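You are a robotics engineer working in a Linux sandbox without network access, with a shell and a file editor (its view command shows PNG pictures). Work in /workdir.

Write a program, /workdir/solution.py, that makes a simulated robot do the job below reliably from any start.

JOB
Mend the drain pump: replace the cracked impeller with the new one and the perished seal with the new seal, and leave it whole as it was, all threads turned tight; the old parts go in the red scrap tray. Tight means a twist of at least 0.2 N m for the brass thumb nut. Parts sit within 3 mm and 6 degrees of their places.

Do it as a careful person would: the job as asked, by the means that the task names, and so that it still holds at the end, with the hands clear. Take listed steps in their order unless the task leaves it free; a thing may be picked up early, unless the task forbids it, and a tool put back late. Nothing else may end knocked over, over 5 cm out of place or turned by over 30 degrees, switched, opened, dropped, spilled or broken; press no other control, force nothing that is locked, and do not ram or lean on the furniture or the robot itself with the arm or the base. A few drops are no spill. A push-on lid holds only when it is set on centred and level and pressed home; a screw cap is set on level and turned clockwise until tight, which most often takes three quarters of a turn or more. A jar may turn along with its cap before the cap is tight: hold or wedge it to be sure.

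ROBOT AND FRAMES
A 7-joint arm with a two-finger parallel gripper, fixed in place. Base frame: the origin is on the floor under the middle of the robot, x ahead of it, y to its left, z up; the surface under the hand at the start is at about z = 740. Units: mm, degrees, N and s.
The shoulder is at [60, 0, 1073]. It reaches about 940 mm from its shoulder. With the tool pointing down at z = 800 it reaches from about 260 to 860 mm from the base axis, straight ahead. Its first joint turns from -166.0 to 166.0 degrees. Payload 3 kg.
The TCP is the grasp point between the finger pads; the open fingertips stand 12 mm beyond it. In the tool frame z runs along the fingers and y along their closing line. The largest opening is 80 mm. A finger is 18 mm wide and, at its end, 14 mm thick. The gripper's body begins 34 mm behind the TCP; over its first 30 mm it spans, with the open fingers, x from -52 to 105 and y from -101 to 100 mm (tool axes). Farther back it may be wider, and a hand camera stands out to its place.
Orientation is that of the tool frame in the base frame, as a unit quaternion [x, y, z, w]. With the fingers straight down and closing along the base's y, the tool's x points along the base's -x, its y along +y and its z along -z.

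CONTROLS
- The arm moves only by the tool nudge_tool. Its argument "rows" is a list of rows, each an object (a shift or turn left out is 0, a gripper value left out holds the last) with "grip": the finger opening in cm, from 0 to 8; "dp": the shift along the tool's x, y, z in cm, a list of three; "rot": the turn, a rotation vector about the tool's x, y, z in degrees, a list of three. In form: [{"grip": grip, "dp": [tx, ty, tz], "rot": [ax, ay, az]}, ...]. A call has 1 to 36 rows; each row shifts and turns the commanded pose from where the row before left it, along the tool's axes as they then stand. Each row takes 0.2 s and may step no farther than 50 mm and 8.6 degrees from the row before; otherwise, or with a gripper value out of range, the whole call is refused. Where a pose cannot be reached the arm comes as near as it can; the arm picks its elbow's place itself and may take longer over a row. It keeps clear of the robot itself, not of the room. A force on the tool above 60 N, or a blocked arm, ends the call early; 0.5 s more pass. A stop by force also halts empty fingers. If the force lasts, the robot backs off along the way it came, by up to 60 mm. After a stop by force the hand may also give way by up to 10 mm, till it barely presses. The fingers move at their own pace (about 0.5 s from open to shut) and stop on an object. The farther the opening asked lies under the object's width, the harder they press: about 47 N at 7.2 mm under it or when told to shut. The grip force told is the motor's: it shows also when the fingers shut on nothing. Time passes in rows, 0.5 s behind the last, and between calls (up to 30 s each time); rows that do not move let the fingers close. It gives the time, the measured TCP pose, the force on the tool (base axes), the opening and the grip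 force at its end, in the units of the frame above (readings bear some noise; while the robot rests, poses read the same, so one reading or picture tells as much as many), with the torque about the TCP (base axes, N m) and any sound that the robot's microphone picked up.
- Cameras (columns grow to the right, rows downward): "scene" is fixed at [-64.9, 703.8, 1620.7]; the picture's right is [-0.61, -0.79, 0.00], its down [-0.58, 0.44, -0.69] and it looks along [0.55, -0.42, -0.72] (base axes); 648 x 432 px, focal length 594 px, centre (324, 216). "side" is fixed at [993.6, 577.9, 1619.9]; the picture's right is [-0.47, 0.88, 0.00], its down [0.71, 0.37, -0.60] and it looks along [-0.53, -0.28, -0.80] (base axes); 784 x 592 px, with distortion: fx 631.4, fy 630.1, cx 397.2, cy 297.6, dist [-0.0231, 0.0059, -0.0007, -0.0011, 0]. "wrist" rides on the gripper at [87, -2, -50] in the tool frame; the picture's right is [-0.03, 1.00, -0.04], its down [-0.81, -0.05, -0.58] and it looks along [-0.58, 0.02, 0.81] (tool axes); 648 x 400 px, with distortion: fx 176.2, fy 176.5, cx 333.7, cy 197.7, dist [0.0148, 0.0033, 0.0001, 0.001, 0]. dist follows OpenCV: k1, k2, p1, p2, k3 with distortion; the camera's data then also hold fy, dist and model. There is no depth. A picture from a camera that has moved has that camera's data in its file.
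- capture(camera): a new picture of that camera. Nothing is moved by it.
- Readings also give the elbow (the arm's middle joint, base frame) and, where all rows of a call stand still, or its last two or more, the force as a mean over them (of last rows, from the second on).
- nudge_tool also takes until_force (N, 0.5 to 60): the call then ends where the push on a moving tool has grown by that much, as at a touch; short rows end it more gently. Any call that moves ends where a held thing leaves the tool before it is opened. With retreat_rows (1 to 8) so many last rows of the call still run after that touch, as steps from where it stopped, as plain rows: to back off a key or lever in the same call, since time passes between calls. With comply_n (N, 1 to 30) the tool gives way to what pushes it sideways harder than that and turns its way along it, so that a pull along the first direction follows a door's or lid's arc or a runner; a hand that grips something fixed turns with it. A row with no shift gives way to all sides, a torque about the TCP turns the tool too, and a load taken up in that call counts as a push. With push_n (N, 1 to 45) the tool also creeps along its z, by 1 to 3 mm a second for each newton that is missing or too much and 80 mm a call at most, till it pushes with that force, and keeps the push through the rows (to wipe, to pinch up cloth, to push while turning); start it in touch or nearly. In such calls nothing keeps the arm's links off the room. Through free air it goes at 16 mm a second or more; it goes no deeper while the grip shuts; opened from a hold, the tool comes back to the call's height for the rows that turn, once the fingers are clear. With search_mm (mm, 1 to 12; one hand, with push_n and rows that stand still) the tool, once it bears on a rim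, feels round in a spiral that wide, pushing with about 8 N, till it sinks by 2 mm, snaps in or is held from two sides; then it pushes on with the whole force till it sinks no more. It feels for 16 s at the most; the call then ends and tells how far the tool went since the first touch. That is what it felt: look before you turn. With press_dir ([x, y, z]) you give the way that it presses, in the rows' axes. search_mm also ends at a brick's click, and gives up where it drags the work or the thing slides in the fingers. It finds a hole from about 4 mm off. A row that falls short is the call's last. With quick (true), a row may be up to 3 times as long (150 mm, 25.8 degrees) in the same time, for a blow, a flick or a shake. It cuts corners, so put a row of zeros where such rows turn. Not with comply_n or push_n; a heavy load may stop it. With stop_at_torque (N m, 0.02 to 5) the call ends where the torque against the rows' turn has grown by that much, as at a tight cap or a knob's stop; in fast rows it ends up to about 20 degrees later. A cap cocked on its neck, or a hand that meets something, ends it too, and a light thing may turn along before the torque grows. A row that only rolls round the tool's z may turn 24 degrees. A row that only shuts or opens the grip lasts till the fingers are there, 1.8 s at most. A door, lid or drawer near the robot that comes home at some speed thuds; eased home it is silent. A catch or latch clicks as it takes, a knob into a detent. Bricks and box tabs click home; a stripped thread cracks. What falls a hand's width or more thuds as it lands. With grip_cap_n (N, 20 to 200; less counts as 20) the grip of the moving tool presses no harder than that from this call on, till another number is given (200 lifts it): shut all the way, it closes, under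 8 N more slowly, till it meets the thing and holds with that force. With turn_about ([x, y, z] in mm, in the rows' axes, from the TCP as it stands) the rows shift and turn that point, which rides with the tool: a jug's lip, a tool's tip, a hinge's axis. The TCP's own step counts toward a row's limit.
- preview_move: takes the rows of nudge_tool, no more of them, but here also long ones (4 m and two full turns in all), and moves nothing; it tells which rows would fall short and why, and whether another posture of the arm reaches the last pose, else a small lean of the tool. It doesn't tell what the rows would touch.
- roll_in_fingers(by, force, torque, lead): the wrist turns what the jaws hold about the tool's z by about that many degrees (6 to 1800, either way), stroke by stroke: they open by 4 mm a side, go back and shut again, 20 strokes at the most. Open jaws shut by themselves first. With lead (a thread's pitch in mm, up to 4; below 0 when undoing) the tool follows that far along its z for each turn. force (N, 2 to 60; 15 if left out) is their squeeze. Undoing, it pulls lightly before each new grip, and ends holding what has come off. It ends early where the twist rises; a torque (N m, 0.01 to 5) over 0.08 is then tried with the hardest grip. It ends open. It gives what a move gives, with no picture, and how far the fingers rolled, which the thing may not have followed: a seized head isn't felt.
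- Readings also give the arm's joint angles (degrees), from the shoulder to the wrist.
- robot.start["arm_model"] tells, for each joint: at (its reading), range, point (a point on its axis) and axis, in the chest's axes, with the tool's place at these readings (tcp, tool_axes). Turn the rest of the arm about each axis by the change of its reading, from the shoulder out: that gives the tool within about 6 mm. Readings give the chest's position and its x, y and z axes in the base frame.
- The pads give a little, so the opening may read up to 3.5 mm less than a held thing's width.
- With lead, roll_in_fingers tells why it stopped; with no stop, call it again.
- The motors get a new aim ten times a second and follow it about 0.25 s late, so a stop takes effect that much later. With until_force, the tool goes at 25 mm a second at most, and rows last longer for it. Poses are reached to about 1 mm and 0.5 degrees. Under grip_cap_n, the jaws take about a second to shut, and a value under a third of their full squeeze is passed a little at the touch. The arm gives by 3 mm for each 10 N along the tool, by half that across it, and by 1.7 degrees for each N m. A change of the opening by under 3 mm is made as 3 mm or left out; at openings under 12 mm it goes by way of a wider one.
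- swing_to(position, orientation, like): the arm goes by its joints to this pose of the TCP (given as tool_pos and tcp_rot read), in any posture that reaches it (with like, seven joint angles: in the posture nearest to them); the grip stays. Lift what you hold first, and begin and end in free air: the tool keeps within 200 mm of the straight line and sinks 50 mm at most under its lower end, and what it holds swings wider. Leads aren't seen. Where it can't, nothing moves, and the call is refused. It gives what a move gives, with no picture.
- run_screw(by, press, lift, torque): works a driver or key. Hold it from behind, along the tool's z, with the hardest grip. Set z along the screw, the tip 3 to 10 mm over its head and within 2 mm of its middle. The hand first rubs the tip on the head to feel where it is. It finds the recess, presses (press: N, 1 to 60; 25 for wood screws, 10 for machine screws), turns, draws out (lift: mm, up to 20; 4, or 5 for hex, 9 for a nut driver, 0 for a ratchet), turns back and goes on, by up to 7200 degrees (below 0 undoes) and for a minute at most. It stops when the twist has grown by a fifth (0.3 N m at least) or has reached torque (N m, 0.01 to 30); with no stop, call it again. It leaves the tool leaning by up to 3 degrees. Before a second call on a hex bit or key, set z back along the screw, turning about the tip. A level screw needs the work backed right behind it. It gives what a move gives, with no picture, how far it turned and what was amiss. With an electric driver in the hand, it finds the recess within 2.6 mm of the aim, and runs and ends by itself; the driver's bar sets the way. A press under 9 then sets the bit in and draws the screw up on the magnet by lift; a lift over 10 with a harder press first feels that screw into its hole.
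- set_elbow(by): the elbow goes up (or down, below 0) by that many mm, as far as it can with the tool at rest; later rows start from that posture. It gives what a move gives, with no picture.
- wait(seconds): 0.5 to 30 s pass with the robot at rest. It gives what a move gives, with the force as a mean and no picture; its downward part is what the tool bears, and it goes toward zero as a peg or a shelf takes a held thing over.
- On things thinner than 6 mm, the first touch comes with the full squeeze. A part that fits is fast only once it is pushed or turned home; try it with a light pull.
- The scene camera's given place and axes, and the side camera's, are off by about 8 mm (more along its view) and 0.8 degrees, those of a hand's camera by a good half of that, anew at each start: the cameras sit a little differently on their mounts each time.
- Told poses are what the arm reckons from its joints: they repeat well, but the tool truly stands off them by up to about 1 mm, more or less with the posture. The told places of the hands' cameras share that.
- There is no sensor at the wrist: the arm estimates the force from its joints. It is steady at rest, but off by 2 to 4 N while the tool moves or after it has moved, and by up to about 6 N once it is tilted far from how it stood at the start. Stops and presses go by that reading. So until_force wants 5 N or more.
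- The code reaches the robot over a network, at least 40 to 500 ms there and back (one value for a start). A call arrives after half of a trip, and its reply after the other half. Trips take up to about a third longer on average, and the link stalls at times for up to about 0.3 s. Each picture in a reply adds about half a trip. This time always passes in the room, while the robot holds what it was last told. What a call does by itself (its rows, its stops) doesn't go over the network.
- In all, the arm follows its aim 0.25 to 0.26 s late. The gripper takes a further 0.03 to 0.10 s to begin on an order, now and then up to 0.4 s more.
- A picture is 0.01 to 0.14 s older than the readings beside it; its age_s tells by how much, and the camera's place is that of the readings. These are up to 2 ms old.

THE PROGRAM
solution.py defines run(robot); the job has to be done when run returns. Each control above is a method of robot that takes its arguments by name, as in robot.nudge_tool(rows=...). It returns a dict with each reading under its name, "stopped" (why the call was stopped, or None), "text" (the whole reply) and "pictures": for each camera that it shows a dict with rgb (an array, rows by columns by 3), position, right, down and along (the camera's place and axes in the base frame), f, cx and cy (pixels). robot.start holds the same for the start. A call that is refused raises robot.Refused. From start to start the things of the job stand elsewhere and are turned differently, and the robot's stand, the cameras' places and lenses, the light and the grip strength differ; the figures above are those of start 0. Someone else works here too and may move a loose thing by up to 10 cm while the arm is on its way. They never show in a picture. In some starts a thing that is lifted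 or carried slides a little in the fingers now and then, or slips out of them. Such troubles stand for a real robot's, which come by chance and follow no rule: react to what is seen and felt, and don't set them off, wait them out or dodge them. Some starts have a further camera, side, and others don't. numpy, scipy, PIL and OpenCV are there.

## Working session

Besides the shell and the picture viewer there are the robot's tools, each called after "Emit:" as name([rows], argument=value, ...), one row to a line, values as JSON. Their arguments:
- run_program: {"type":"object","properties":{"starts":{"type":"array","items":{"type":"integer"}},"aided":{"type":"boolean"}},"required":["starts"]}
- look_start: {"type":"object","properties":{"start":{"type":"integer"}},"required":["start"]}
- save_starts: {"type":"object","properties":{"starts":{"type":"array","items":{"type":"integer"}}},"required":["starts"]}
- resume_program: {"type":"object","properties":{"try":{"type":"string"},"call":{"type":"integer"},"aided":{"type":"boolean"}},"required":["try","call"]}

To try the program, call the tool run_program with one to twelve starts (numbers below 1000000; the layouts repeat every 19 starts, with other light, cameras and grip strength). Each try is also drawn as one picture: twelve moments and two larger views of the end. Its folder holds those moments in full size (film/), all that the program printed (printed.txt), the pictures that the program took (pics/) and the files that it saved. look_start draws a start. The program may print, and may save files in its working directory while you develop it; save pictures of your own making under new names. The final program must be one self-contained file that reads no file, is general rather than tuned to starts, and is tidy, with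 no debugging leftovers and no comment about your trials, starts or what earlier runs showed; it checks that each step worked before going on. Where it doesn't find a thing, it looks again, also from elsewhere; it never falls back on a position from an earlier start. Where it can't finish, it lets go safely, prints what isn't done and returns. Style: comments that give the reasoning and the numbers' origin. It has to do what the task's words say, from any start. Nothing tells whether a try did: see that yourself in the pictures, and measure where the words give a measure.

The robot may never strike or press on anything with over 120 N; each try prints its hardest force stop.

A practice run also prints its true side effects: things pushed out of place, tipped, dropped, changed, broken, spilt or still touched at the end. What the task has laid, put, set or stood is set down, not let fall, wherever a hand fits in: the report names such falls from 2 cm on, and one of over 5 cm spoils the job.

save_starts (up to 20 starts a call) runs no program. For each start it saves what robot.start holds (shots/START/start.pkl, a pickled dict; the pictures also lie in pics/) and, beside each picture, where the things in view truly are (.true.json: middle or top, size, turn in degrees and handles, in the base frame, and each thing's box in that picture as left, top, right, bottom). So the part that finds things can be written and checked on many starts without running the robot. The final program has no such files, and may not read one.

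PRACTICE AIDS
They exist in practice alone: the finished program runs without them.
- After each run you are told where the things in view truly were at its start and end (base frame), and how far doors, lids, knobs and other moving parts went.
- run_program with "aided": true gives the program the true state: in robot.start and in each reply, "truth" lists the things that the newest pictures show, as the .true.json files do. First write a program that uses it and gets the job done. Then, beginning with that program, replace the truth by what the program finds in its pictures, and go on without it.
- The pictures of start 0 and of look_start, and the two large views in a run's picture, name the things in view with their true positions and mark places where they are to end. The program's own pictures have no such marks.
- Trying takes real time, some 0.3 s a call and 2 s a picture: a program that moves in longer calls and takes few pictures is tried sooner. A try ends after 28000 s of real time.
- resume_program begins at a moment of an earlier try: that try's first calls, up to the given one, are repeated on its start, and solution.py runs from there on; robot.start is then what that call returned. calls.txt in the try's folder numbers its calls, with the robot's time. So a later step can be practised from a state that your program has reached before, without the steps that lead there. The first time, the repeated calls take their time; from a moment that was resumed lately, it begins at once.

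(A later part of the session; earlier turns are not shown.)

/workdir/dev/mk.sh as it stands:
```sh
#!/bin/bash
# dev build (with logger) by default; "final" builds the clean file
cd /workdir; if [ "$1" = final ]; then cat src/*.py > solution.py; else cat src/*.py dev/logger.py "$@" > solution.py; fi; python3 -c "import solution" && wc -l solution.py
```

Emit:
run_program(starts=[124,125,126,127,128,129,130,131,132,133,134,135])

```text
start 124: the program ran to its end; ended at 763 s after 375 calls; force stops 0; side effects: none; picture: runs/067_start124/film.png
truly, at the start (base frame, mm): drain pump middle [511.0, 511.0, 798.0], turned -55.0 degrees; new impeller middle [610.0, 140.0, 763.0], turned -75.0 degrees; new seal middle [544.0, 192.0, 761.0], turned -93.0 degrees; pump cover middle [511.0, 511.0, 846.0], turned -55.0 degrees; brass thumb nut middle [482.0, 553.0, 841.0], turned -55.0 degrees; brass thumb nut middle [540.0, 470.0, 841.0], turned -55.0 degrees; perished seal middle [511.0, 511.0, 824.0], turned -55.0 degrees; pump scrap top [403.0, 665.0, 751.0], turned -67.0 degrees; spares board middle [495.0, 195.0, 752.0], turned -93.0 degrees; red scrap tray middle [403.0, 665.0, 759.0], turned -67.0 degrees
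truly, at the end (base frame, mm): drain pump middle [510.0, 510.0, 798.0], turned -55.0 degrees; new impeller middle [510.0, 510.0, 828.0], turned -57.0 degrees; new seal middle [510.0, 510.0, 824.0], turned 34.0 degrees; pump cover middle [510.0, 510.0, 846.0], turned -55.0 degrees; brass thumb nut middle [481.0, 552.0, 841.0], turned -59.0 degrees; brass thumb nut middle [539.0, 468.0, 841.0], turned -62.0 degrees; cracked impeller middle [373.0, 629.0, 767.0], turned -48.0 degrees; perished seal middle [442.0, 664.0, 754.0], turned -66.0 degrees; pump scrap top [403.0, 666.0, 751.0], turned -67.0 degrees; red scrap tray middle [403.0, 666.0, 759.0], turned -67.0 degrees
The pump is put together with its new parts.

start 125: the program ran to its end; ended at 853 s after 414 calls; force stops 0; side effects: none; picture: runs/067_start125/film.png
truly, at the start (base frame, mm): drain pump middle [369.0, 500.0, 791.0], turned -60.0 degrees; new impeller middle [457.0, 295.0, 755.0], turned 178.0 degrees; new seal middle [517.0, 149.0, 752.0], turned -96.0 degrees; pump cover middle [369.0, 500.0, 842.0], turned -60.0 degrees; brass thumb nut middle [342.0, 546.0, 837.0], turned -60.0 degrees; brass thumb nut middle [397.0, 453.0, 837.0], turned -60.0 degrees; perished seal middle [370.0, 500.0, 819.0], turned -60.0 degrees; pump scrap top [440.0, 685.0, 742.0], turned -90.0 degrees; sports wash bottle middle [517.0, -77.0, 827.0], turned -64.0 degrees; spares board middle [466.0, 154.0, 743.0], turned -96.0 degrees; peas tin middle [700.0, 28.0, 793.0], turned 111.0 degrees
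truly, at the end (base frame, mm): drain pump middle [369.0, 499.0, 791.0], turned -60.0 degrees; new impeller middle [369.0, 499.0, 823.0], turned -180.0 degrees; new seal middle [370.0, 500.0, 819.0], turned 30.0 degrees; pump cover middle [370.0, 500.0, 842.0], turned -59.0 degrees; brass thumb nut middle [342.0, 546.0, 837.0], turned -29.0 degrees; brass thumb nut middle [396.0, 453.0, 837.0], turned -17.0 degrees; cracked impeller middle [402.0, 668.0, 759.0], turned 115.0 degrees; perished seal middle [476.0, 675.0, 745.0], turned -91.0 degrees; pump scrap top [442.0, 686.0, 742.0], turned -90.0 degrees; red scrap tray middle [442.0, 686.0, 750.0], turned -90.0 degrees
The pump is put together with its new parts.

start 126: the program ran to its end; ended at 1053 s after 519 calls; force stops 0; side effects: none; picture: runs/067_start126/film.png
truly, at the start (base frame, mm): drain pump middle [501.0, 182.0, 800.0], turned -46.0 degrees; new impeller middle [549.0, -170.0, 762.0], turned -83.0 degrees; new seal middle [552.0, -50.0, 760.0], turned -106.0 degrees; pump cover middle [501.0, 182.0, 852.0], turned -46.0 degrees; brass thumb nut middle [462.0, 222.0, 847.0], turned -46.0 degrees; brass thumb nut middle [539.0, 142.0, 847.0], turned -46.0 degrees; pump scrap top [513.0, 480.0, 748.0], turned -92.0 degrees; red scrap tray middle [513.0, 480.0, 756.0], turned -92.0 degrees
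truly, at the end (base frame, mm): drain pump middle [498.0, 177.0, 800.0], turned -46.0 degrees; new impeller middle [498.0, 177.0, 833.0], turned -104.0 degrees; new seal middle [499.0, 178.0, 829.0], turned 41.0 degrees; pump cover middle [498.0, 178.0, 852.0], turned -46.0 degrees; brass thumb nut middle [460.0, 218.0, 847.0], turned 146.0 degrees; brass thumb nut middle [537.0, 137.0, 847.0], turned 132.0 degrees; cracked impeller middle [463.0, 463.0, 766.0], turned -33.0 degrees; perished seal middle [547.0, 467.0, 751.0], turned 87.0 degrees; pump scrap top [514.0, 481.0, 748.0], turned -92.0 degrees; rice box middle [804.0, 211.0, 839.0], turned -153.0 degrees; spares board middle [505.0, -37.0, 750.0], turned -106.0 degrees; red scrap tray middle [514.0, 481.0, 756.0], turned -92.0 degrees
The pump is put together with its new parts.

start 127: the program ran to its end; ended at 808 s after 430 calls; force stops 0; side effects: none; picture: runs/067_start127/film.png
truly, at the start (base frame, mm): drain pump middle [514.0, 474.0, 794.0], turned -148.0 degrees; new impeller middle [588.0, 325.0, 757.0], turned -67.0 degrees; new seal middle [590.0, 105.0, 756.0], turned -99.0 degrees; pump cover middle [514.0, 474.0, 846.0], turned -148.0 degrees; brass thumb nut middle [560.0, 503.0, 840.0], turned -148.0 degrees; brass thumb nut middle [468.0, 445.0, 840.0], turned -148.0 degrees; cracked impeller middle [514.0, 474.0, 826.0], turned -148.0 degrees; pump scrap top [481.0, 700.0, 744.0], turned -60.0 degrees
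truly, at the end (base frame, mm): drain pump middle [515.0, 474.0, 794.0], turned -148.0 degrees; new impeller middle [515.0, 474.0, 827.0], turned -88.0 degrees; new seal middle [516.0, 474.0, 823.0], turned -59.0 degrees; pump cover middle [516.0, 474.0, 846.0], turned -148.0 degrees; brass thumb nut middle [561.0, 503.0, 840.0], turned -168.0 degrees; brass thumb nut middle [469.0, 445.0, 840.0], turned -150.0 degrees; cracked impeller middle [453.0, 659.0, 761.0], turned -145.0 degrees; perished seal middle [519.0, 702.0, 748.0], turned -61.0 degrees; pump scrap top [482.0, 701.0, 744.0], turned -60.0 degrees; peas tin middle [743.0, 591.0, 795.0], turned -133.0 degrees; red scrap tray middle [482.0, 701.0, 753.0], turned -60.0 degrees
The pump is put together with its new parts.

start 128: the program ran to its end; ended at 1294 s after 597 calls; force stops 0; side effects: none; picture: runs/067_start128/film.png
truly, at the start (base frame, mm): drain pump middle [747.0, 319.0, 799.0], turned -41.0 degrees; new impeller middle [507.0, 222.0, 762.0], turned 83.0 degrees; new seal middle [667.0, 12.0, 761.0], turned -114.0 degrees; pump cover middle [747.0, 319.0, 849.0], turned -41.0 degrees; brass thumb nut middle [707.0, 354.0, 844.0], turned -41.0 degrees; brass thumb nut middle [788.0, 284.0, 844.0], turned -41.0 degrees; pump scrap top [591.0, 520.0, 750.0], turned -109.0 degrees
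truly, at the end (base frame, mm): drain pump middle [747.0, 317.0, 799.0], turned -42.0 degrees; new impeller middle [747.0, 317.0, 830.0], turned 79.0 degrees; new seal middle [748.0, 317.0, 826.0], turned 51.0 degrees; pump cover middle [746.0, 317.0, 849.0], turned -41.0 degrees; brass thumb nut middle [707.0, 352.0, 844.0], turned 139.0 degrees; brass thumb nut middle [787.0, 282.0, 844.0], turned -45.0 degrees; cracked impeller middle [537.0, 518.0, 766.0], turned -28.0 degrees; perished seal middle [621.0, 496.0, 753.0], turned 71.0 degrees; pump scrap top [591.0, 520.0, 750.0], turned -109.0 degrees; red scrap tray middle [591.0, 520.0, 758.0], turned -109.0 degrees
Trying again, as the cover slipped from the fingers.
Trying again, as the new seal slipped from the fingers.
Trying again, as the thumb nut slipped from the fingers.
Trying again, as the thumb nut isn't on its stud.
The pump is put together with its new parts.

start 129: the program ran to its end; ended at 754 s after 379 calls; force stops 0; side effects: none; picture: runs/067_start129/film.png
truly, at the start (base frame, mm): drain pump middle [424.0, 508.0, 801.0], turned -63.0 degrees; new impeller middle [388.0, 201.0, 769.0], turned 78.0 degrees; new seal middle [540.0, 152.0, 761.0], turned -93.0 degrees; pump cover middle [424.0, 508.0, 853.0], turned -63.0 degrees; brass thumb nut middle [399.0, 557.0, 848.0], turned -63.0 degrees; brass thumb nut middle [449.0, 458.0, 848.0], turned -63.0 degrees; perished seal middle [424.0, 508.0, 830.0], turned -63.0 degrees; pump scrap top [411.0, 714.0, 749.0], turned -85.0 degrees
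truly, at the end (base frame, mm): drain pump middle [424.0, 507.0, 801.0], turned -63.0 degrees; new impeller middle [424.0, 508.0, 834.0], turned 54.0 degrees; new seal middle [424.0, 507.0, 830.0], turned 26.0 degrees; pump cover middle [425.0, 507.0, 853.0], turned -63.0 degrees; brass thumb nut middle [398.0, 557.0, 848.0], turned -11.0 degrees; brass thumb nut middle [449.0, 457.0, 848.0], turned -18.0 degrees; cracked impeller middle [362.0, 686.0, 767.0], turned 119.0 degrees; perished seal middle [448.0, 700.0, 752.0], turned -85.0 degrees; pump scrap top [412.0, 715.0, 749.0], turned -85.0 degrees; red scrap tray middle [412.0, 715.0, 757.0], turned -85.0 degrees; rice box middle [744.0, 452.0, 840.0], turned -54.0 degrees
truly, parts that move: brown carton back bottom flap turns from 90 (shut) to 0 (open) degrees: 0 at the start, 0 to 0 on the way, 0 at the end; brown carton back wall turns from 90 (shut) to 0 (open) degrees: 178 at the start, 178 to 178 on the way, 178 at the end
The pump is put together with its new parts.

start 130: the program ran to its end; ended at 842 s after 389 calls; force stops 0; side effects: none; picture: runs/067_start130/film.png
truly, at the start (base frame, mm): drain pump middle [373.0, 472.0, 788.0], turned -120.0 degrees; new impeller middle [550.0, 328.0, 752.0], turned -106.0 degrees; new seal middle [538.0, 214.0, 751.0], turned -76.0 degrees; pump cover middle [373.0, 472.0, 837.0], turned -120.0 degrees; brass thumb nut middle [399.0, 518.0, 832.0], turned -120.0 degrees; brass thumb nut middle [347.0, 427.0, 832.0], turned -120.0 degrees; perished seal middle [373.0, 472.0, 815.0], turned -120.0 degrees; pump scrap top [370.0, 709.0, 740.0], turned -89.0 degrees
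truly, at the end (base frame, mm): drain pump middle [373.0, 472.0, 788.0], turned -120.0 degrees; new impeller middle [372.0, 472.0, 819.0], turned -119.0 degrees; new seal middle [373.0, 472.0, 815.0], turned -31.0 degrees; pump cover middle [373.0, 473.0, 837.0], turned -120.0 degrees; brass thumb nut middle [399.0, 517.0, 832.0], turned -156.0 degrees; brass thumb nut middle [347.0, 427.0, 832.0], turned -158.0 degrees; cracked impeller middle [327.0, 689.0, 757.0], turned -121.0 degrees; perished seal middle [406.0, 697.0, 743.0], turned -91.0 degrees; pump scrap top [370.0, 709.0, 740.0], turned -89.0 degrees; red scrap tray middle [370.0, 709.0, 749.0], turned -89.0 degrees
The pump is put together with its new parts.

start 131: the program ran to its end; ended at 1589 s after 678 calls; force stops 0; side effects: pump nut0 was turned back after it was tightened; picture: runs/067_start131/film.png
truly, at the start (base frame, mm): drain pump middle [628.0, 293.0, 795.0], turned -73.0 degrees; new impeller middle [693.0, 121.0, 758.0], turned -154.0 degrees; new seal middle [639.0, -56.0, 756.0], turned -99.0 degrees; pump cover middle [628.0, 293.0, 846.0], turned -73.0 degrees; brass thumb nut middle [612.0, 345.0, 841.0], turned -73.0 degrees; brass thumb nut middle [645.0, 242.0, 841.0], turned -73.0 degrees; perished seal middle [628.0, 293.0, 823.0], turned -73.0 degrees; pump scrap top [642.0, 509.0, 745.0], turned -83.0 degrees; peas tin middle [422.0, 112.0, 796.0], turned -4.0 degrees; spares board middle [591.0, -49.0, 746.0], turned -99.0 degrees
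truly, at the end (base frame, mm): drain pump middle [618.0, 279.0, 795.0], turned -62.0 degrees; new impeller middle [619.0, 280.0, 827.0], turned -122.0 degrees; new seal middle [618.0, 279.0, 823.0], turned 28.0 degrees; pump cover middle [619.0, 279.0, 846.0], turned -62.0 degrees; brass thumb nut middle [593.0, 327.0, 847.0], turned -60.0 degrees; brass thumb nut middle [643.0, 231.0, 841.0], turned -73.0 degrees; cracked impeller middle [592.0, 486.0, 762.0], turned -126.0 degrees; perished seal middle [678.0, 503.0, 748.0], turned -83.0 degrees; pump scrap top [642.0, 509.0, 745.0], turned -83.0 degrees; red scrap tray middle [642.0, 509.0, 753.0], turned -83.0 degrees; peas tin middle [422.0, 112.0, 796.0], turned -4.0 degrees
Trying again, as the cracked impeller slipped from the fingers.
Trying again, as the thumb nut isn't on its stud.
Stopped, as a thumb nut won't come off. Not done: refitting the cover and tightening the nuts.

start 132: the program ran to its end; ended at 859 s after 388 calls; force stops 0; side effects: none; picture: runs/067_start132/film.png
truly, at the start (base frame, mm): drain pump middle [747.0, 218.0, 789.0], turned -133.0 degrees; new impeller middle [788.0, 32.0, 755.0], turned 19.0 degrees; new seal middle [649.0, -13.0, 753.0], turned -101.0 degrees; pump cover middle [747.0, 218.0, 838.0], turned -133.0 degrees; brass thumb nut middle [782.0, 255.0, 833.0], turned -133.0 degrees; brass thumb nut middle [712.0, 181.0, 833.0], turned -133.0 degrees; perished seal middle [747.0, 218.0, 816.0], turned -133.0 degrees; pump scrap top [635.0, 553.0, 743.0], turned -114.0 degrees; lubricant can middle [507.0, 360.0, 833.0], turned 83.0 degrees
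truly, at the end (base frame, mm): drain pump middle [748.0, 218.0, 789.0], turned -134.0 degrees; new impeller middle [748.0, 218.0, 820.0], turned 47.0 degrees; new seal middle [748.0, 218.0, 816.0], turned -44.0 degrees; pump cover middle [749.0, 218.0, 838.0], turned -134.0 degrees; brass thumb nut middle [783.0, 255.0, 833.0], turned 58.0 degrees; brass thumb nut middle [713.0, 181.0, 833.0], turned 87.0 degrees; cracked impeller middle [589.0, 549.0, 759.0], turned -128.0 degrees; perished seal middle [661.0, 522.0, 746.0], turned -116.0 degrees; pump scrap top [636.0, 554.0, 743.0], turned -114.0 degrees; pickles jar middle [946.0, 84.0, 801.0], turned 163.0 degrees; lubricant can middle [507.0, 360.0, 833.0], turned 83.0 degrees
The pump is put together with its new parts.

start 133: the program ran to its end; ended at 903 s after 411 calls; force stops 0; side effects: none; picture: runs/067_start133/film.png
truly, at the start (base frame, mm): drain pump middle [444.0, 399.0, 794.0], turned -72.0 degrees; new impeller middle [480.0, 152.0, 757.0], turned -2.0 degrees; new seal middle [544.0, 35.0, 756.0], turned -79.0 degrees; pump cover middle [444.0, 399.0, 845.0], turned -72.0 degrees; brass thumb nut middle [427.0, 450.0, 840.0], turned -72.0 degrees; brass thumb nut middle [461.0, 348.0, 840.0], turned -72.0 degrees; perished seal middle [444.0, 399.0, 822.0], turned -72.0 degrees; pump scrap top [548.0, 588.0, 744.0], turned -133.0 degrees; peaches jar middle [337.0, 182.0, 803.0], turned 137.0 degrees; spares board middle [498.0, 27.0, 746.0], turned -79.0 degrees
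truly, at the end (base frame, mm): drain pump middle [442.0, 399.0, 794.0], turned -71.0 degrees; new impeller middle [442.0, 398.0, 826.0], turned -11.0 degrees; new seal middle [443.0, 398.0, 822.0], turned 18.0 degrees; pump cover middle [443.0, 399.0, 845.0], turned -70.0 degrees; brass thumb nut middle [425.0, 450.0, 840.0], turned 122.0 degrees; brass thumb nut middle [460.0, 348.0, 840.0], turned 39.0 degrees; cracked impeller middle [575.0, 540.0, 761.0], turned 102.0 degrees; perished seal middle [532.0, 592.0, 747.0], turned -134.0 degrees; pump scrap top [549.0, 589.0, 744.0], turned -133.0 degrees; red scrap tray middle [549.0, 589.0, 752.0], turned -133.0 degrees; peaches jar middle [337.0, 182.0, 803.0], turned 137.0 degrees
truly, parts that move: brown carton back bottom flap turns from 90 (shut) to 0 (open) degrees: 0 at the start, 0 to 0 on the way, 0 at the end; brown carton right bottom flap turns from 90 (shut) to 0 (open) degrees: -0 at the start, -0 to -0 on the way, -0 at the end; brown carton back wall turns from 90 (shut) to 0 (open) degrees: 178 at the start, 178 to 178 on the way, 178 at the end; brown carton right wall turns from 90 (shut) to 0 (open) degrees: 2 at the start, 2 to 2 on the way, 2 at the end
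Trying again, as the thumb nut slipped from the fingers.
The pump is put together with its new parts.

start 134: the program ran to its end; ended at 882 s after 441 calls; force stops 0; side effects: none; picture: runs/067_start134/film.png
truly, at the start (base frame, mm): drain pump middle [485.0, 474.0, 785.0], turned -49.0 degrees; new impeller middle [644.0, 141.0, 750.0], turned 175.0 degrees; new seal middle [543.0, 122.0, 749.0], turned -75.0 degrees; pump cover middle [485.0, 474.0, 833.0], turned -49.0 degrees; brass thumb nut middle [452.0, 512.0, 828.0], turned -49.0 degrees; brass thumb nut middle [519.0, 435.0, 828.0], turned -49.0 degrees; perished seal middle [485.0, 474.0, 811.0], turned -49.0 degrees; pump scrap top [352.0, 611.0, 738.0], turned -66.0 degrees; rice box middle [381.0, 292.0, 829.0], turned 67.0 degrees; spares board middle [491.0, 109.0, 740.0], turned -75.0 degrees; hand cream tube middle [769.0, 145.0, 826.0], turned 116.0 degrees
truly, at the end (base frame, mm): drain pump middle [485.0, 470.0, 785.0], turned -48.0 degrees; new impeller middle [486.0, 470.0, 815.0], turned -48.0 degrees; new seal middle [486.0, 470.0, 811.0], turned 39.0 degrees; pump cover middle [485.0, 471.0, 833.0], turned -48.0 degrees; brass thumb nut middle [451.0, 508.0, 828.0], turned 1.0 degrees; brass thumb nut middle [520.0, 432.0, 828.0], turned 29.0 degrees; cracked impeller middle [316.0, 572.0, 754.0], turned 54.0 degrees; perished seal middle [390.0, 614.0, 741.0], turned -65.0 degrees; pump scrap top [352.0, 612.0, 738.0], turned -66.0 degrees; rice box middle [381.0, 292.0, 829.0], turned 67.0 degrees; red scrap tray middle [352.0, 612.0, 747.0], turned -66.0 degrees
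The pump is put together with its new parts.

start 135: the program ran to its end; ended at 1222 s after 670 calls; force stops 0; side effects: none; picture: runs/067_start135/film.png
truly, at the start (base frame, mm): drain pump middle [467.0, 391.0, 788.0], turned -142.0 degrees; new impeller middle [524.0, 240.0, 751.0], turned 33.0 degrees; new seal middle [668.0, 121.0, 748.0], turned -68.0 degrees; pump cover middle [467.0, 391.0, 840.0], turned -142.0 degrees; brass thumb nut middle [510.0, 424.0, 834.0], turned -142.0 degrees; brass thumb nut middle [424.0, 357.0, 834.0], turned -142.0 degrees; perished seal middle [467.0, 391.0, 816.0], turned -142.0 degrees; pump scrap top [332.0, 613.0, 737.0], turned -89.0 degrees; spares board middle [619.0, 101.0, 739.0], turned -68.0 degrees
truly, at the end (base frame, mm): drain pump middle [466.0, 390.0, 788.0], turned -141.0 degrees; new impeller middle [466.0, 390.0, 820.0], turned 39.0 degrees; new seal middle [466.0, 390.0, 816.0], turned -52.0 degrees; pump cover middle [468.0, 390.0, 840.0], turned -142.0 degrees; brass thumb nut middle [509.0, 424.0, 834.0], turned -177.0 degrees; brass thumb nut middle [424.0, 356.0, 834.0], turned 20.0 degrees; cracked impeller middle [294.0, 602.0, 755.0], turned -124.0 degrees; perished seal middle [366.0, 604.0, 741.0], turned -100.0 degrees; pump scrap top [333.0, 615.0, 737.0], turned -89.0 degrees; red scrap tray middle [333.0, 615.0, 746.0], turned -89.0 degrees
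Trying again, as the thumb nut slipped from the fingers.
Trying again, as the thumb nut slipped from the fingers.
Trying again, as the thumb nut slipped from the fingers.
Trying again, as the thumb nut slipped from the fingers.
Trying again, as the thumb nut slipped from the fingers.
The pump is put together with its new parts.
```

```bash
cd /workdir; cmp solution.py bak/final_067.py && echo same; ls runs/067_start131/pics | grep png | wc -l; ls runs/067_start131/pics | grep png | tail -5; ls runs/067_start131/film; awk '{printf "%s%s:%s ", ($4=="nudge_tool"?"":"["substr($4,1,3)"]"), $1, $2}' runs/067_start131/calls.txt | tr ' ' '\n' | grep '\[' | tail -22 | tr '\n' ' '
```

```text
same
51
416_wrist.png
425_wrist.png
660_wrist.png
662_wrist.png
664_wrist.png
00_0s.png
01_43s.png
02_97s.png
03_156s.png
04_248s.png
05_353s.png
06_557s.png
07_770s.png
08_963s.png
09_1126s.png
10_1387s.png
11_1589s.png
[cap]201:514.1 [cap]217:544.5 [cap]220:552.1 [cap]223:559.5 [cap]230:574.1 [cap]245:598.6 [cap]253:611.9 [cap]256:619.1 [cap]262:629.8 [cap]264:635.8 [cap]265:636.7 [cap]276:655.1 [cap]284:668.3 [cap]293:684.0 [cap]300:699.0 [cap]308:714.6 [cap]317:732.2 [cap]366:862.8 [cap]375:880.5 [cap]602:1362.4 [cap]604:1365.3 [cap]606:1369.4 
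```

View /workdir/runs/067_start131/film.png

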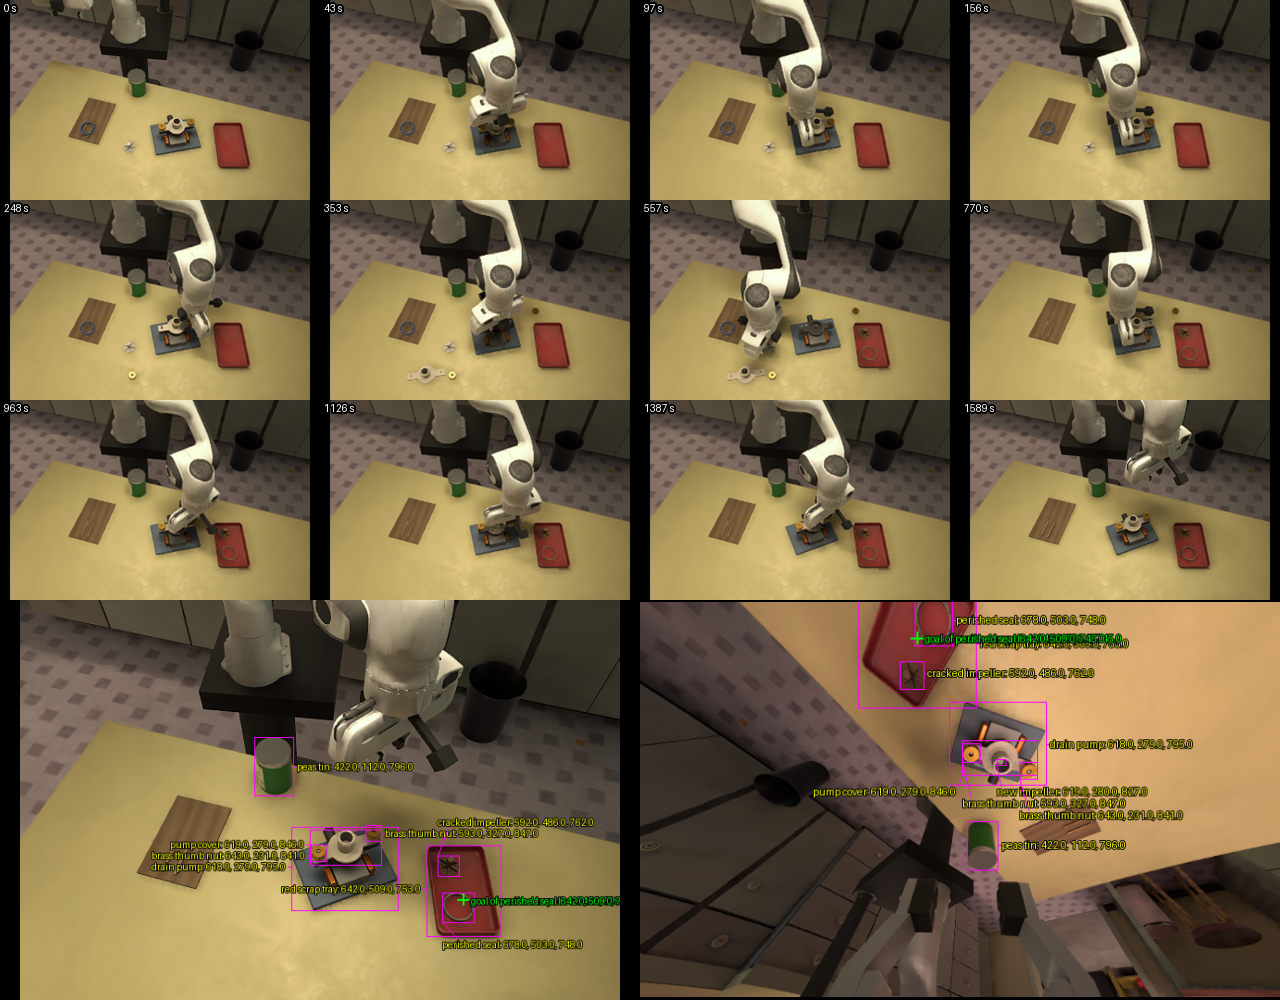

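```bash
cd /workdir && cat dev/mont.py | head -20; P=runs/067_start131/pics; ls $P | grep png | tail -8 | tr '\n' ' '; python3 - <<'E'
import cv2,glob,numpy as np
f=sorted(glob.glob('/workdir/runs/067_start131/pics/*_wrist.png'))[-6:]
im=[cv2.resize(cv2.imread(x)[90:330,210:460],None,fx=1.8,fy=1.8,interpolation=cv2.INTER_CUBIC) for x in f]
cv2.imwrite('/workdir/tmp/n131.png',np.vstack([np.hstack(im[:3]),np.hstack(im[3:])]))
E
awk 'NR>=375&&NR<=470{printf "%.1f ", $2-p} {p=$2}' runs/067_start131/calls.txt
```

```text
import sys,pickle,cv2,numpy as np
def load(f):
    if f.endswith('.pkl'):
        d=pickle.load(open(f,'rb')); d=d.get('rep',d); p=list(d['pictures'].values())[0] if 'pictures' in d else d
        return np.array(p['rgb'])[:,:,::-1]
    return cv2.imread(f)
def mont(ims,cols,out,labels=None):
    H=max(i.shape[0] for i in ims);W=max(i.shape[1] for i in ims)
    o=np.zeros((H*((len(ims)+cols-1)//cols),W*cols,3),np.uint8)
    for i,im in enumerate(ims):
        im=im.copy()
        if labels: cv2.putText(im,str(labels[i]),(4,16),0,.55,(255,255,255),1,cv2.LINE_AA)
        o[(i//cols)*H:(i//cols)*H+im.shape[0],(i%cols)*W:(i%cols)*W+im.shape[1]]=im
    cv2.imwrite(out,o)
if __name__=='__main__':
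    out,cols,sc,crop=sys.argv[1],int(sys.argv[2]),float(sys.argv[3]),sys.argv[4]
    import os
    gam=float(os.environ.get('GAM',1))
    ims=[]
    for f in sys.argv[5:]:
346_wrist.png 354_wrist.png 364_wrist.png 416_wrist.png 425_wrist.png 660_wrist.png 662_wrist.png 664_wrist.png 0.5 1.7 1.6 1.7 2.6 2.2 1.6 3.8 4.7 1.4 3.8 4.9 1.6 3.9 4.9 1.7 4.3 4.9 1.6 4.6 4.7 1.6 3.8 4.9 1.6 3.8 4.6 1.6 4.2 4.8 1.7 1.6 2.4 1.9 2.3 1.6 2.2 1.6 2.3 1.6 2.5 1.7 2.2 1.7 2.1 1.6 2.2 1.6 2.4 1.7 2.2 1.6 2.2 1.7 2.3 1.5 2.3 1.7 2.2 1.6 2.3 1.6 2.2 1.7 2.5 1.6 1.3 2.5 1.6 2.1 1.6 2.1 1.7 2.2 1.7 2.4 1.6 2.3 1.6 2.2 1.6 2.3 1.4 2.0 1.6 2.3 1.4 2.3 1.5 2.3 1.6 2.3 1.8 2.3 1.6 2.2 
```

View /workdir/tmp/n131.png

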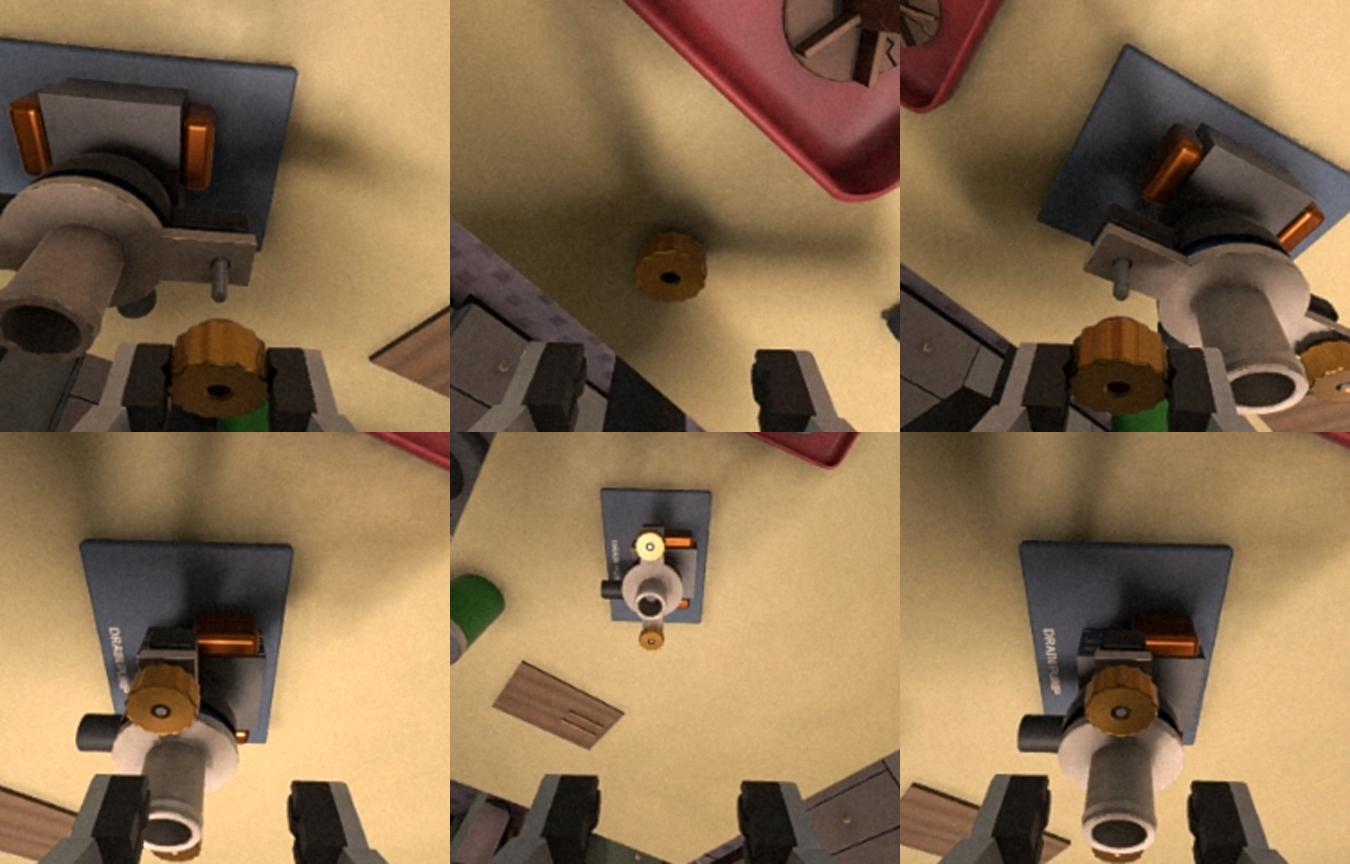

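```bash
cd /workdir && dev/mk.sh
```

```text
1944 solution.py
```

Emit:
run_program(starts=[131,135,128,126], aided=true)

```text
start 131: the program ran to its end; ended at 2264 s after 1105 calls; force stops 0; side effects: none; picture: runs/068_start131/film.png
truly, at the start (base frame, mm): drain pump middle [628.0, 293.0, 795.0], turned -73.0 degrees; new impeller middle [693.0, 121.0, 758.0], turned -154.0 degrees; new seal middle [639.0, -56.0, 756.0], turned -99.0 degrees; pump cover middle [628.0, 293.0, 846.0], turned -73.0 degrees; brass thumb nut middle [612.0, 345.0, 841.0], turned -73.0 degrees; brass thumb nut middle [645.0, 242.0, 841.0], turned -73.0 degrees; perished seal middle [628.0, 293.0, 823.0], turned -73.0 degrees; pump scrap top [642.0, 509.0, 745.0], turned -83.0 degrees; peas tin middle [422.0, 112.0, 796.0], turned -4.0 degrees; spares board middle [591.0, -49.0, 746.0], turned -99.0 degrees
truly, at the end (base frame, mm): drain pump middle [622.0, 294.0, 795.0], turned -65.0 degrees; new impeller middle [623.0, 294.0, 827.0], turned -125.0 degrees; new seal middle [622.0, 294.0, 823.0], turned 25.0 degrees; pump cover middle [623.0, 295.0, 846.0], turned -65.0 degrees; brass thumb nut middle [599.0, 343.0, 841.0], turned -170.0 degrees; brass thumb nut middle [646.0, 245.0, 841.0], turned -89.0 degrees; cracked impeller middle [593.0, 486.0, 762.0], turned -68.0 degrees; perished seal middle [675.0, 494.0, 748.0], turned -110.0 degrees; pump scrap top [642.0, 509.0, 745.0], turned -83.0 degrees; red scrap tray middle [642.0, 509.0, 753.0], turned -83.0 degrees; peas tin middle [422.0, 112.0, 796.0], turned -4.0 degrees
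Trying again, as the thumb nut isn't on its stud.
The pump is put together with its new parts; the fingers slipped on a thumb nut before it was felt to be tight.

start 135: the program ran to its end; ended at 823 s after 432 calls; force stops 0; side effects: none; picture: runs/068_start135/film.png
truly, at the start (base frame, mm): drain pump middle [467.0, 391.0, 788.0], turned -142.0 degrees; new impeller middle [524.0, 240.0, 751.0], turned 33.0 degrees; new seal middle [668.0, 121.0, 748.0], turned -68.0 degrees; pump cover middle [467.0, 391.0, 840.0], turned -142.0 degrees; brass thumb nut middle [510.0, 424.0, 834.0], turned -142.0 degrees; brass thumb nut middle [424.0, 357.0, 834.0], turned -142.0 degrees; perished seal middle [467.0, 391.0, 816.0], turned -142.0 degrees; pump scrap top [332.0, 613.0, 737.0], turned -89.0 degrees; spares board middle [619.0, 101.0, 739.0], turned -68.0 degrees
truly, at the end (base frame, mm): drain pump middle [467.0, 390.0, 788.0], turned -142.0 degrees; new impeller middle [467.0, 390.0, 820.0], turned 39.0 degrees; new seal middle [467.0, 390.0, 816.0], turned -52.0 degrees; pump cover middle [468.0, 390.0, 840.0], turned -142.0 degrees; brass thumb nut middle [510.0, 424.0, 834.0], turned -166.0 degrees; brass thumb nut middle [424.0, 356.0, 834.0], turned -161.0 degrees; cracked impeller middle [293.0, 600.0, 755.0], turned -127.0 degrees; perished seal middle [368.0, 608.0, 741.0], turned -91.0 degrees; pump scrap top [333.0, 615.0, 737.0], turned -89.0 degrees; red scrap tray middle [333.0, 615.0, 746.0], turned -89.0 degrees
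The pump is put together with its new parts.

start 128: the program ran to its end; ended at 838 s after 391 calls; force stops 0; side effects: none; picture: runs/068_start128/film.png
truly, at the start (base frame, mm): drain pump middle [747.0, 319.0, 799.0], turned -41.0 degrees; new impeller middle [507.0, 222.0, 762.0], turned 83.0 degrees; new seal middle [667.0, 12.0, 761.0], turned -114.0 degrees; pump cover middle [747.0, 319.0, 849.0], turned -41.0 degrees; brass thumb nut middle [707.0, 354.0, 844.0], turned -41.0 degrees; brass thumb nut middle [788.0, 284.0, 844.0], turned -41.0 degrees; pump scrap top [591.0, 520.0, 750.0], turned -109.0 degrees
truly, at the end (base frame, mm): drain pump middle [745.0, 318.0, 799.0], turned -42.0 degrees; new impeller middle [746.0, 318.0, 830.0], turned 79.0 degrees; new seal middle [746.0, 318.0, 826.0], turned 48.0 degrees; pump cover middle [745.0, 318.0, 849.0], turned -42.0 degrees; brass thumb nut middle [706.0, 353.0, 844.0], turned -48.0 degrees; brass thumb nut middle [785.0, 283.0, 844.0], turned -47.0 degrees; cracked impeller middle [537.0, 518.0, 766.0], turned -29.0 degrees; perished seal middle [621.0, 497.0, 753.0], turned 71.0 degrees; pump scrap top [591.0, 520.0, 750.0], turned -109.0 degrees; red scrap tray middle [591.0, 520.0, 758.0], turned -109.0 degrees
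The pump is put together with its new parts.

start 126: the program ran to its end; ended at 927 s after 463 calls; force stops 0; side effects: none; picture: runs/068_start126/film.png
truly, at the start (base frame, mm): drain pump middle [501.0, 182.0, 800.0], turned -46.0 degrees; new impeller middle [549.0, -170.0, 762.0], turned -83.0 degrees; new seal middle [552.0, -50.0, 760.0], turned -106.0 degrees; pump cover middle [501.0, 182.0, 852.0], turned -46.0 degrees; brass thumb nut middle [462.0, 222.0, 847.0], turned -46.0 degrees; brass thumb nut middle [539.0, 142.0, 847.0], turned -46.0 degrees; pump scrap top [513.0, 480.0, 748.0], turned -92.0 degrees; red scrap tray middle [513.0, 480.0, 756.0], turned -92.0 degrees
truly, at the end (base frame, mm): drain pump middle [498.0, 180.0, 800.0], turned -46.0 degrees; new impeller middle [498.0, 180.0, 833.0], turned -103.0 degrees; new seal middle [499.0, 181.0, 829.0], turned 44.0 degrees; pump cover middle [498.0, 180.0, 852.0], turned -46.0 degrees; brass thumb nut middle [459.0, 221.0, 847.0], turned 146.0 degrees; brass thumb nut middle [537.0, 140.0, 847.0], turned 139.0 degrees; cracked impeller middle [464.0, 463.0, 766.0], turned -29.0 degrees; perished seal middle [547.0, 466.0, 751.0], turned 86.0 degrees; pump scrap top [514.0, 481.0, 748.0], turned -92.0 degrees; rice box middle [804.0, 211.0, 839.0], turned -153.0 degrees; spares board middle [505.0, -37.0, 750.0], turned -106.0 degrees; red scrap tray middle [514.0, 481.0, 756.0], turned -92.0 degrees
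The pump is put together with its new parts.
```

```bash
cd /workdir; for d in runs/068_*; do echo "${d##*start}: "; grep -h NIP $d/log.txt | awk '{$1=$1};1' | cut -c5-175 | head -14; done; python3 dev/sm.py 68 | cut -c1-420
```

```text
126: 
True r0.4 g42 @143 .39@139 .35@139 .44@138
False r3.4 g43 @151 .03@135 .05@121 .09@106 .01@91 -.03@76
True r0.5 g43 @179 .25@167 .07@160 .25@155 .28@148 .23@148 .20@147 .25@147 .34@147 .26@146 .40@146
128: 
True r0.0 g45 @-33 .66@-46 .73@-47
True r0.0 g45 @-14 .40@-28 .30@-37 .38@-43 .42@-48
131: 
False r2.8 g40 @13 .01@-2 -.01@-17 -.01@-32 -.01@-47 .00@-62
False r0.5 g40 @-86 .03@-86 .06@-86 .11@-86 .13@-87 .08@-87
False r0.1 g40 @-87 -.02@-87 -.00@-87 -.11@-87 .05@-87 -.08@-87
False r0.0 g40 @-87 -.01@-87 .23@-88 .09@-88 -.00@-88 .01@-88
False r0.0 g40 @-88 .06@-88 .30@-89 .04@-89 .25@-89 .15@-89 .15@-89
False r0.0 g40 @-89 .28@-90 .19@-90 .08@-90 .32@-90 .17@-90 .30@-91 .22@-91 .24@-91 .24@-91 .15@-92 .16@-92 .29@-92
True r0.0 g40 @-92 .18@-93 .28@-93 .22@-93 .28@-94 .20@-94 .28@-94 .24@-95 .19@-95 .35@-99 .43@-99
False r1.8 g40 @30 .01@15 .00@0 -.03@-15 -.03@-30 -.02@-45
False r0.3 g40 @-85 .28@-85 .12@-86 .08@-85 .03@-86 .10@-86
False r0.0 g39 @-87 .01@-87 .02@-87 -.10@-87 -.03@-87 .01@-87
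False r0.0 g40 @-87 .10@-88 .09@-88 -.04@-88 .18@-88 .18@-88
False r0.0 g40 @-88 -.06@-88 .24@-88 .19@-88 -.01@-88 .16@-88
False r0.0 g40 @-88 .15@-88 .18@-88 .26@-88 .23@-88 .14@-88 .06@-88
False r0.4 g40 @-163 .22@-163 .08@-163 .17@-164 .20@-164 .11@-164
135: 
True r0.0 g31 @-146 .29@-160 .42@-160 .36@-161 .32@-161
True r0.0 g31 @-152 .31@-165 .36@-165 .33@-166 .34@-166
126: p0.6 |U r9 p0.8 |U r9 p0.4 |off-c p0.3 |off-c w16 |scrap p0.2 |off-p |scrap |fit_im w6 p-0.3 |fit_se p0.3 L0.07 L0.07 L0.09 L0.09 L0.11 L0.07 L0.11 L0.07 L0.06 L0.09 L0.05 L0.10 |fit_co L0.18 L0.23 L0.15 L0.21 L0.22 L0.19 |D r9 T r3 p-0.0 L0.23 L0.22 L0.23 L0.23 |D r5 T r9 T r10 p-0.2
128: p1.0 |U r9 p0.8 |U r9 p1.0 |off-c p0.6 |off-c w9 |scrap p0.6 |off-p |scrap |fit_im w7 p-0.2 |fit_se L0.22 p-0.1 |fit_co L0.22 L0.12 L0.16 |D r9 T r2 p-0.2 L0.22 L0.18 L0.12 L0.16 L0.23 L0.22 |D r9 T r4 p0.0
131: p0.5 |U r8 p0.6 |U r8 p0.2 |off-c p0.0 |off-c w12 |scrap p0.3 |off-p |scrap |fit_im S w2 p2.2 w6 p0.1 |fit_se L0.22 p0.2 |fit_co L0.19 L0.12 L0.21 L0.19 |D r6 T r8 T r6 T r6 T r6 T r7 T r13 T r10 p0.1 L0.21 L0.22 L0.19 L0.20 L0.23 |D r7 T r7 T r6 T r6 T r6 T r6 T SLID thumb-n[-3,,0,,0]t0 r7 left SLID thumb-n[-23,,,6,,,1]t0 r1 nohold !thumb nut isn't on its stud") L0.08 L0.14 L0.12 L0.16 p0.1 |U r11 |D r9 T r6 T 
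135: p0.6 |U r9 p0.5 |U r9 p0.6 |off-c p0.2 |off-c w15 |scrap p0.5 |off-p |scrap |fit_im w5 p-0.1 |fit_se L0.13 L0.20 p-0.1 L0.10 L0.10 L0.10 L0.06 L0.09 L0.10 L0.07 L0.10 L0.07 L0.10 L0.06 L0.10 |fit_co L0.21 L0.11 L0.23 L0.12 L0.22 L0.21 L0.23 |D r10 T r4 p-0.3 L0.21 |D r10 T r4 p0.2
```

```bash
cd /workdir && awk '/> nip_up/{n++} n>=2&&n<=3&&/#/&&!/ v[0-9]/{print}' runs/068_start131/log.txt | awk '{$1=$1};1' | sed -e 's/ t[0-9.]* / /' -e 's/ q .*STOP/ STOP/' -e 's/ q .*//' -e 's/^#[0-9]* //' -e 's/\[ /[/' -e 's/,//g' | head -44; echo; awk '/> undo_nut/{n++} n==1&&/#/&&!/ v[0-9]/{print}' runs/068_start131/log.txt | awk '{$1=$1};1' | sed -e 's/ t[0-9.]* / /' -e 's/ q .*//' -e 's/,//g' | head -4
```

```text
n6 [645.2 241.0 851.9] [0. -0.3 46.8] F [-0.1 1.2 0.9] Tz 0.08 w 34.0 g 0.0
n2 [645.1 241.2 852.2] [0. -0.3 46.9] F [-0.3 1.7 1.0] Tz 0.18 w 27.1 g 40.0
n6 [645.5 241.4 852.2] [0. 0. 31.6] F [0.4 0.9 -0.3] Tz 0.09 w 27.5 g 39.9
n2 [646.3 239.5 852.7] [0.1 -0.1 31.4] F [1.3 -3.0 -0.6] Tz 0.06 w 41.2 g 0.0
n5 [644.7 241.2 853.3] [0. 0. 46.6] F [-1.5 0.3 -0.9] Tz 0.06 w 34.0 g 0.1
n2 [644.3 241.5 852.9] [0. 0. 46.7] F [-3.1 2.0 -0.7] Tz 0.13 w 27.1 g 39.9
n6 [644.3 241.6 852.9] [0. 0.1 31.7] F [-2.5 3.2 0.0] Tz 0.16 w 27.5 g 40.0
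n2 [645.9 240.0 853.4] [0.1 0.1 31.5] F [-0.2 -1.9 0.6] Tz 0.1 w 41.4 g 0.1
n5 [644.5 241.2 852.9] [0.2 0.1 46.7] F [-1.2 1.2 0.6] Tz 0.0 w 34.2 g 0.0
n2 [644.2 241.4 852.9] [0. 0.1 46.7] F [-2.2 1.8 0.6] Tz 0.21 w 27.1 g 39.7
n6 [644.1 241.6 852.9] [0.1 0.2 31.9] F [-0.7 2.5 0.4] Tz 0.2 w 27.5 g 39.5
n2 [644.7 240.1 853.2] [0.1 0.2 31.7] F [0.8 -1.6 0.7] Tz 0.09 w 41.2 g 0.1
n6 [644.7 242.0 852.5] [0.1 0.3 46.8] F [-0.6 2.1 0.0] Tz 0.02 w 34.2 g 0.0
n2 [644.5 242.2 852.7] [0.1 0.2 46.8] F [-1.2 2.4 0.2] Tz -0.03 w 27.1 g 40.0
n6 [644.2 242.2 852.7] [0.1 0.2 31.9] F [-3.4 0.6 0.3] Tz 0.19 w 27.5 g 39.7
n2 [644.7 240.2 853.0] [0.1 0.1 31.7] F [-0.1 -2.6 0.0] Tz 0.06 w 41.2 g 0.0
n6 [644.3 241.9 852.2] [0. 0.1 46.7] F [0.4 1.8 -0.7] Tz 0.08 w 34.2 g 0.0
n2 [644.0 242.1 852.4] [0. 0.1 46.8] F [-0.6 2.5 -0.7] Tz 0.02 w 27.1 g 40.5
n6 [643.6 241.8 852.4] [0. 0.1 31.9] F [-4.9 1.4 0.6] Tz 0.14 w 27.5 g 40.4
n2 [644.2 240.5 852.7] [0.1 -0. 31.6] F [-0.4 -2.3 0.5] Tz 0.06 w 41.2 g 0.1
n12 [644.3 241.0 852.1] [-0.1 0. -144.7] F [0.1 0.8 0.1] Tz -0.04 w 34.2 g 0.1
n2 [644.1 242.0 851.8] [-0.1 0. -144.6] F [-1.0 2.6 0.2] Tz 0.09 w 27.7 g 39.6
n14 {'stop_at_torque': 0.35} [644.4 242.6 851.9] [-0.1 -0.2 158.3] F [1.3 0.7 1.3] Tz -0.06 w 27.5 g 40.3 STOP in row 4: torque
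n6 [642.9 243.1 851.9] [-0.1 -0.2 158.6] F [0.0 1.1 0.8] Tz -0.07 w 34.6 g 0.1
n2 [642.9 243.2 852.0] [-0.1 -0.2 158.6] F [1.0 2.0 0.8] Tz 0.08 w 27.5 g 39.9
n6 [643.7 243.0 852.2] [-0.1 -0.1 143.7] F [-0.4 1.6 0.6] Tz -0.05 w 27.3 g 39.5
n2 [643.7 243.0 852.3] [-0.1 -0. 143.6] F [-0.1 -0.9 0.0] Tz -0.03 w 41.2 g 0.1
n6 [644.5 242.3 851.9] [-0.1 0.1 158.4] F [0.1 0.8 0.7] Tz -0.1 w 34.2 g 0.2
n2 [644.6 242.3 852.1] [-0.1 0.1 158.4] F [0.0 1.3 1.4] Tz -0.04 w 27.5 g 40.3
n6 [644.6 242.4 852.1] [-0.1 -0. 143.4] F [0.5 2.4 -0.1] Tz 0.01 w 27.3 g 40.0
n2 [644.6 242.4 852.2] [-0.1 -0. 143.4] F [-0.5 1.3 -0.1] Tz 0.01 w 41.2 g 0.0
n6 [644.4 242.3 852.6] [-0.3 0.3 158.2] F [-0.9 0.7 -0.4] Tz 0.15 w 34.2 g 0.0
n2 [644.3 242.4 852.6] [0. 0.5 158.3] F [0.1 1.1 -0.4] Tz 0.3 w 27.5 g 39.9
n6 [644.1 242.7 852.6] [-0.1 0.4 143.2] F [-2.2 0.4 1.1] Tz -0.15 w 27.3 g 39.8
n2 [644.1 242.7 852.7] [-0.1 0.4 143.6] F [-1.0 0.4 0.0] Tz -0.04 w 41.2 g 0.2
n5 [644.2 242.4 852.1] [0.2 0.2 158.6] F [-1.2 0.8 -0.5] Tz 0.16 w 34.2 g 0.1
n2 [644.2 242.6 851.9] [0.2 0. 158.7] F [0.0 0.8 -0.7] Tz 0.32 w 27.5 g 39.9
n6 [644.2 242.7 851.9] [0. 0. 143.5] F [-1.4 1.0 -0.4] Tz 0.04 w 27.3 g 39.8
n2 [644.2 242.7 851.9] [0. 0. 143.3] F [-1.4 1.3 -0.4] Tz -0.01 w 41.4 g 0.1
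n5 [643.9 242.7 852.7] [-0. 0.2 158.4] F [-0.9 0.6 -1.1] Tz -0.07 w 34.2 g 0.1
n2 [644.2 242.4 852.2] [-0. 0.2 158.4] F [-0.1 0.7 -0.9] Tz 0.03 w 27.5 g 40.5
n6 [644.4 242.5 852.3] [-0. 0.1 143.2] F [0.5 0.4 0.0] Tz -0.15 w 27.3 g 39.4
n2 [644.4 242.5 852.3] [-0. 0.1 143.2] F [0.8 0.3 -0.1] Tz -0.07 w 41.2 g 0.0
n9 [644.5 242.8 851.9] [0.3 -0.3 -144.6] F [0.7 1.1 0.9] Tz 0.0 w 34.2 g 0.1

#33 n5 [645.5 241.3 852.3] [ 0.1 -0.1 -72.4] F [-0.1 0.6 -0.2] Tz 0.18 w 34.4 g 0.0
#34 n2 [645.5 241.2 852.5] [ 0.1 -0.1 -72.5] F [-1.6 0.0 -0.2] Tz 0.18 w 27.5 g 39.4
#35 n24 [645.0 241.2 852.9] [ 0.1 0.1 -144.7] F [-1.0 1.6 -1.0] Tz 0.0 w 27.5 g 39.5
#36 n18 [645.2 241.5 853.4] [ -0.2 0. -72.8] F [-0.2 1.1 -0.7] Tz -0.06 w 34.6 g 0.0
```

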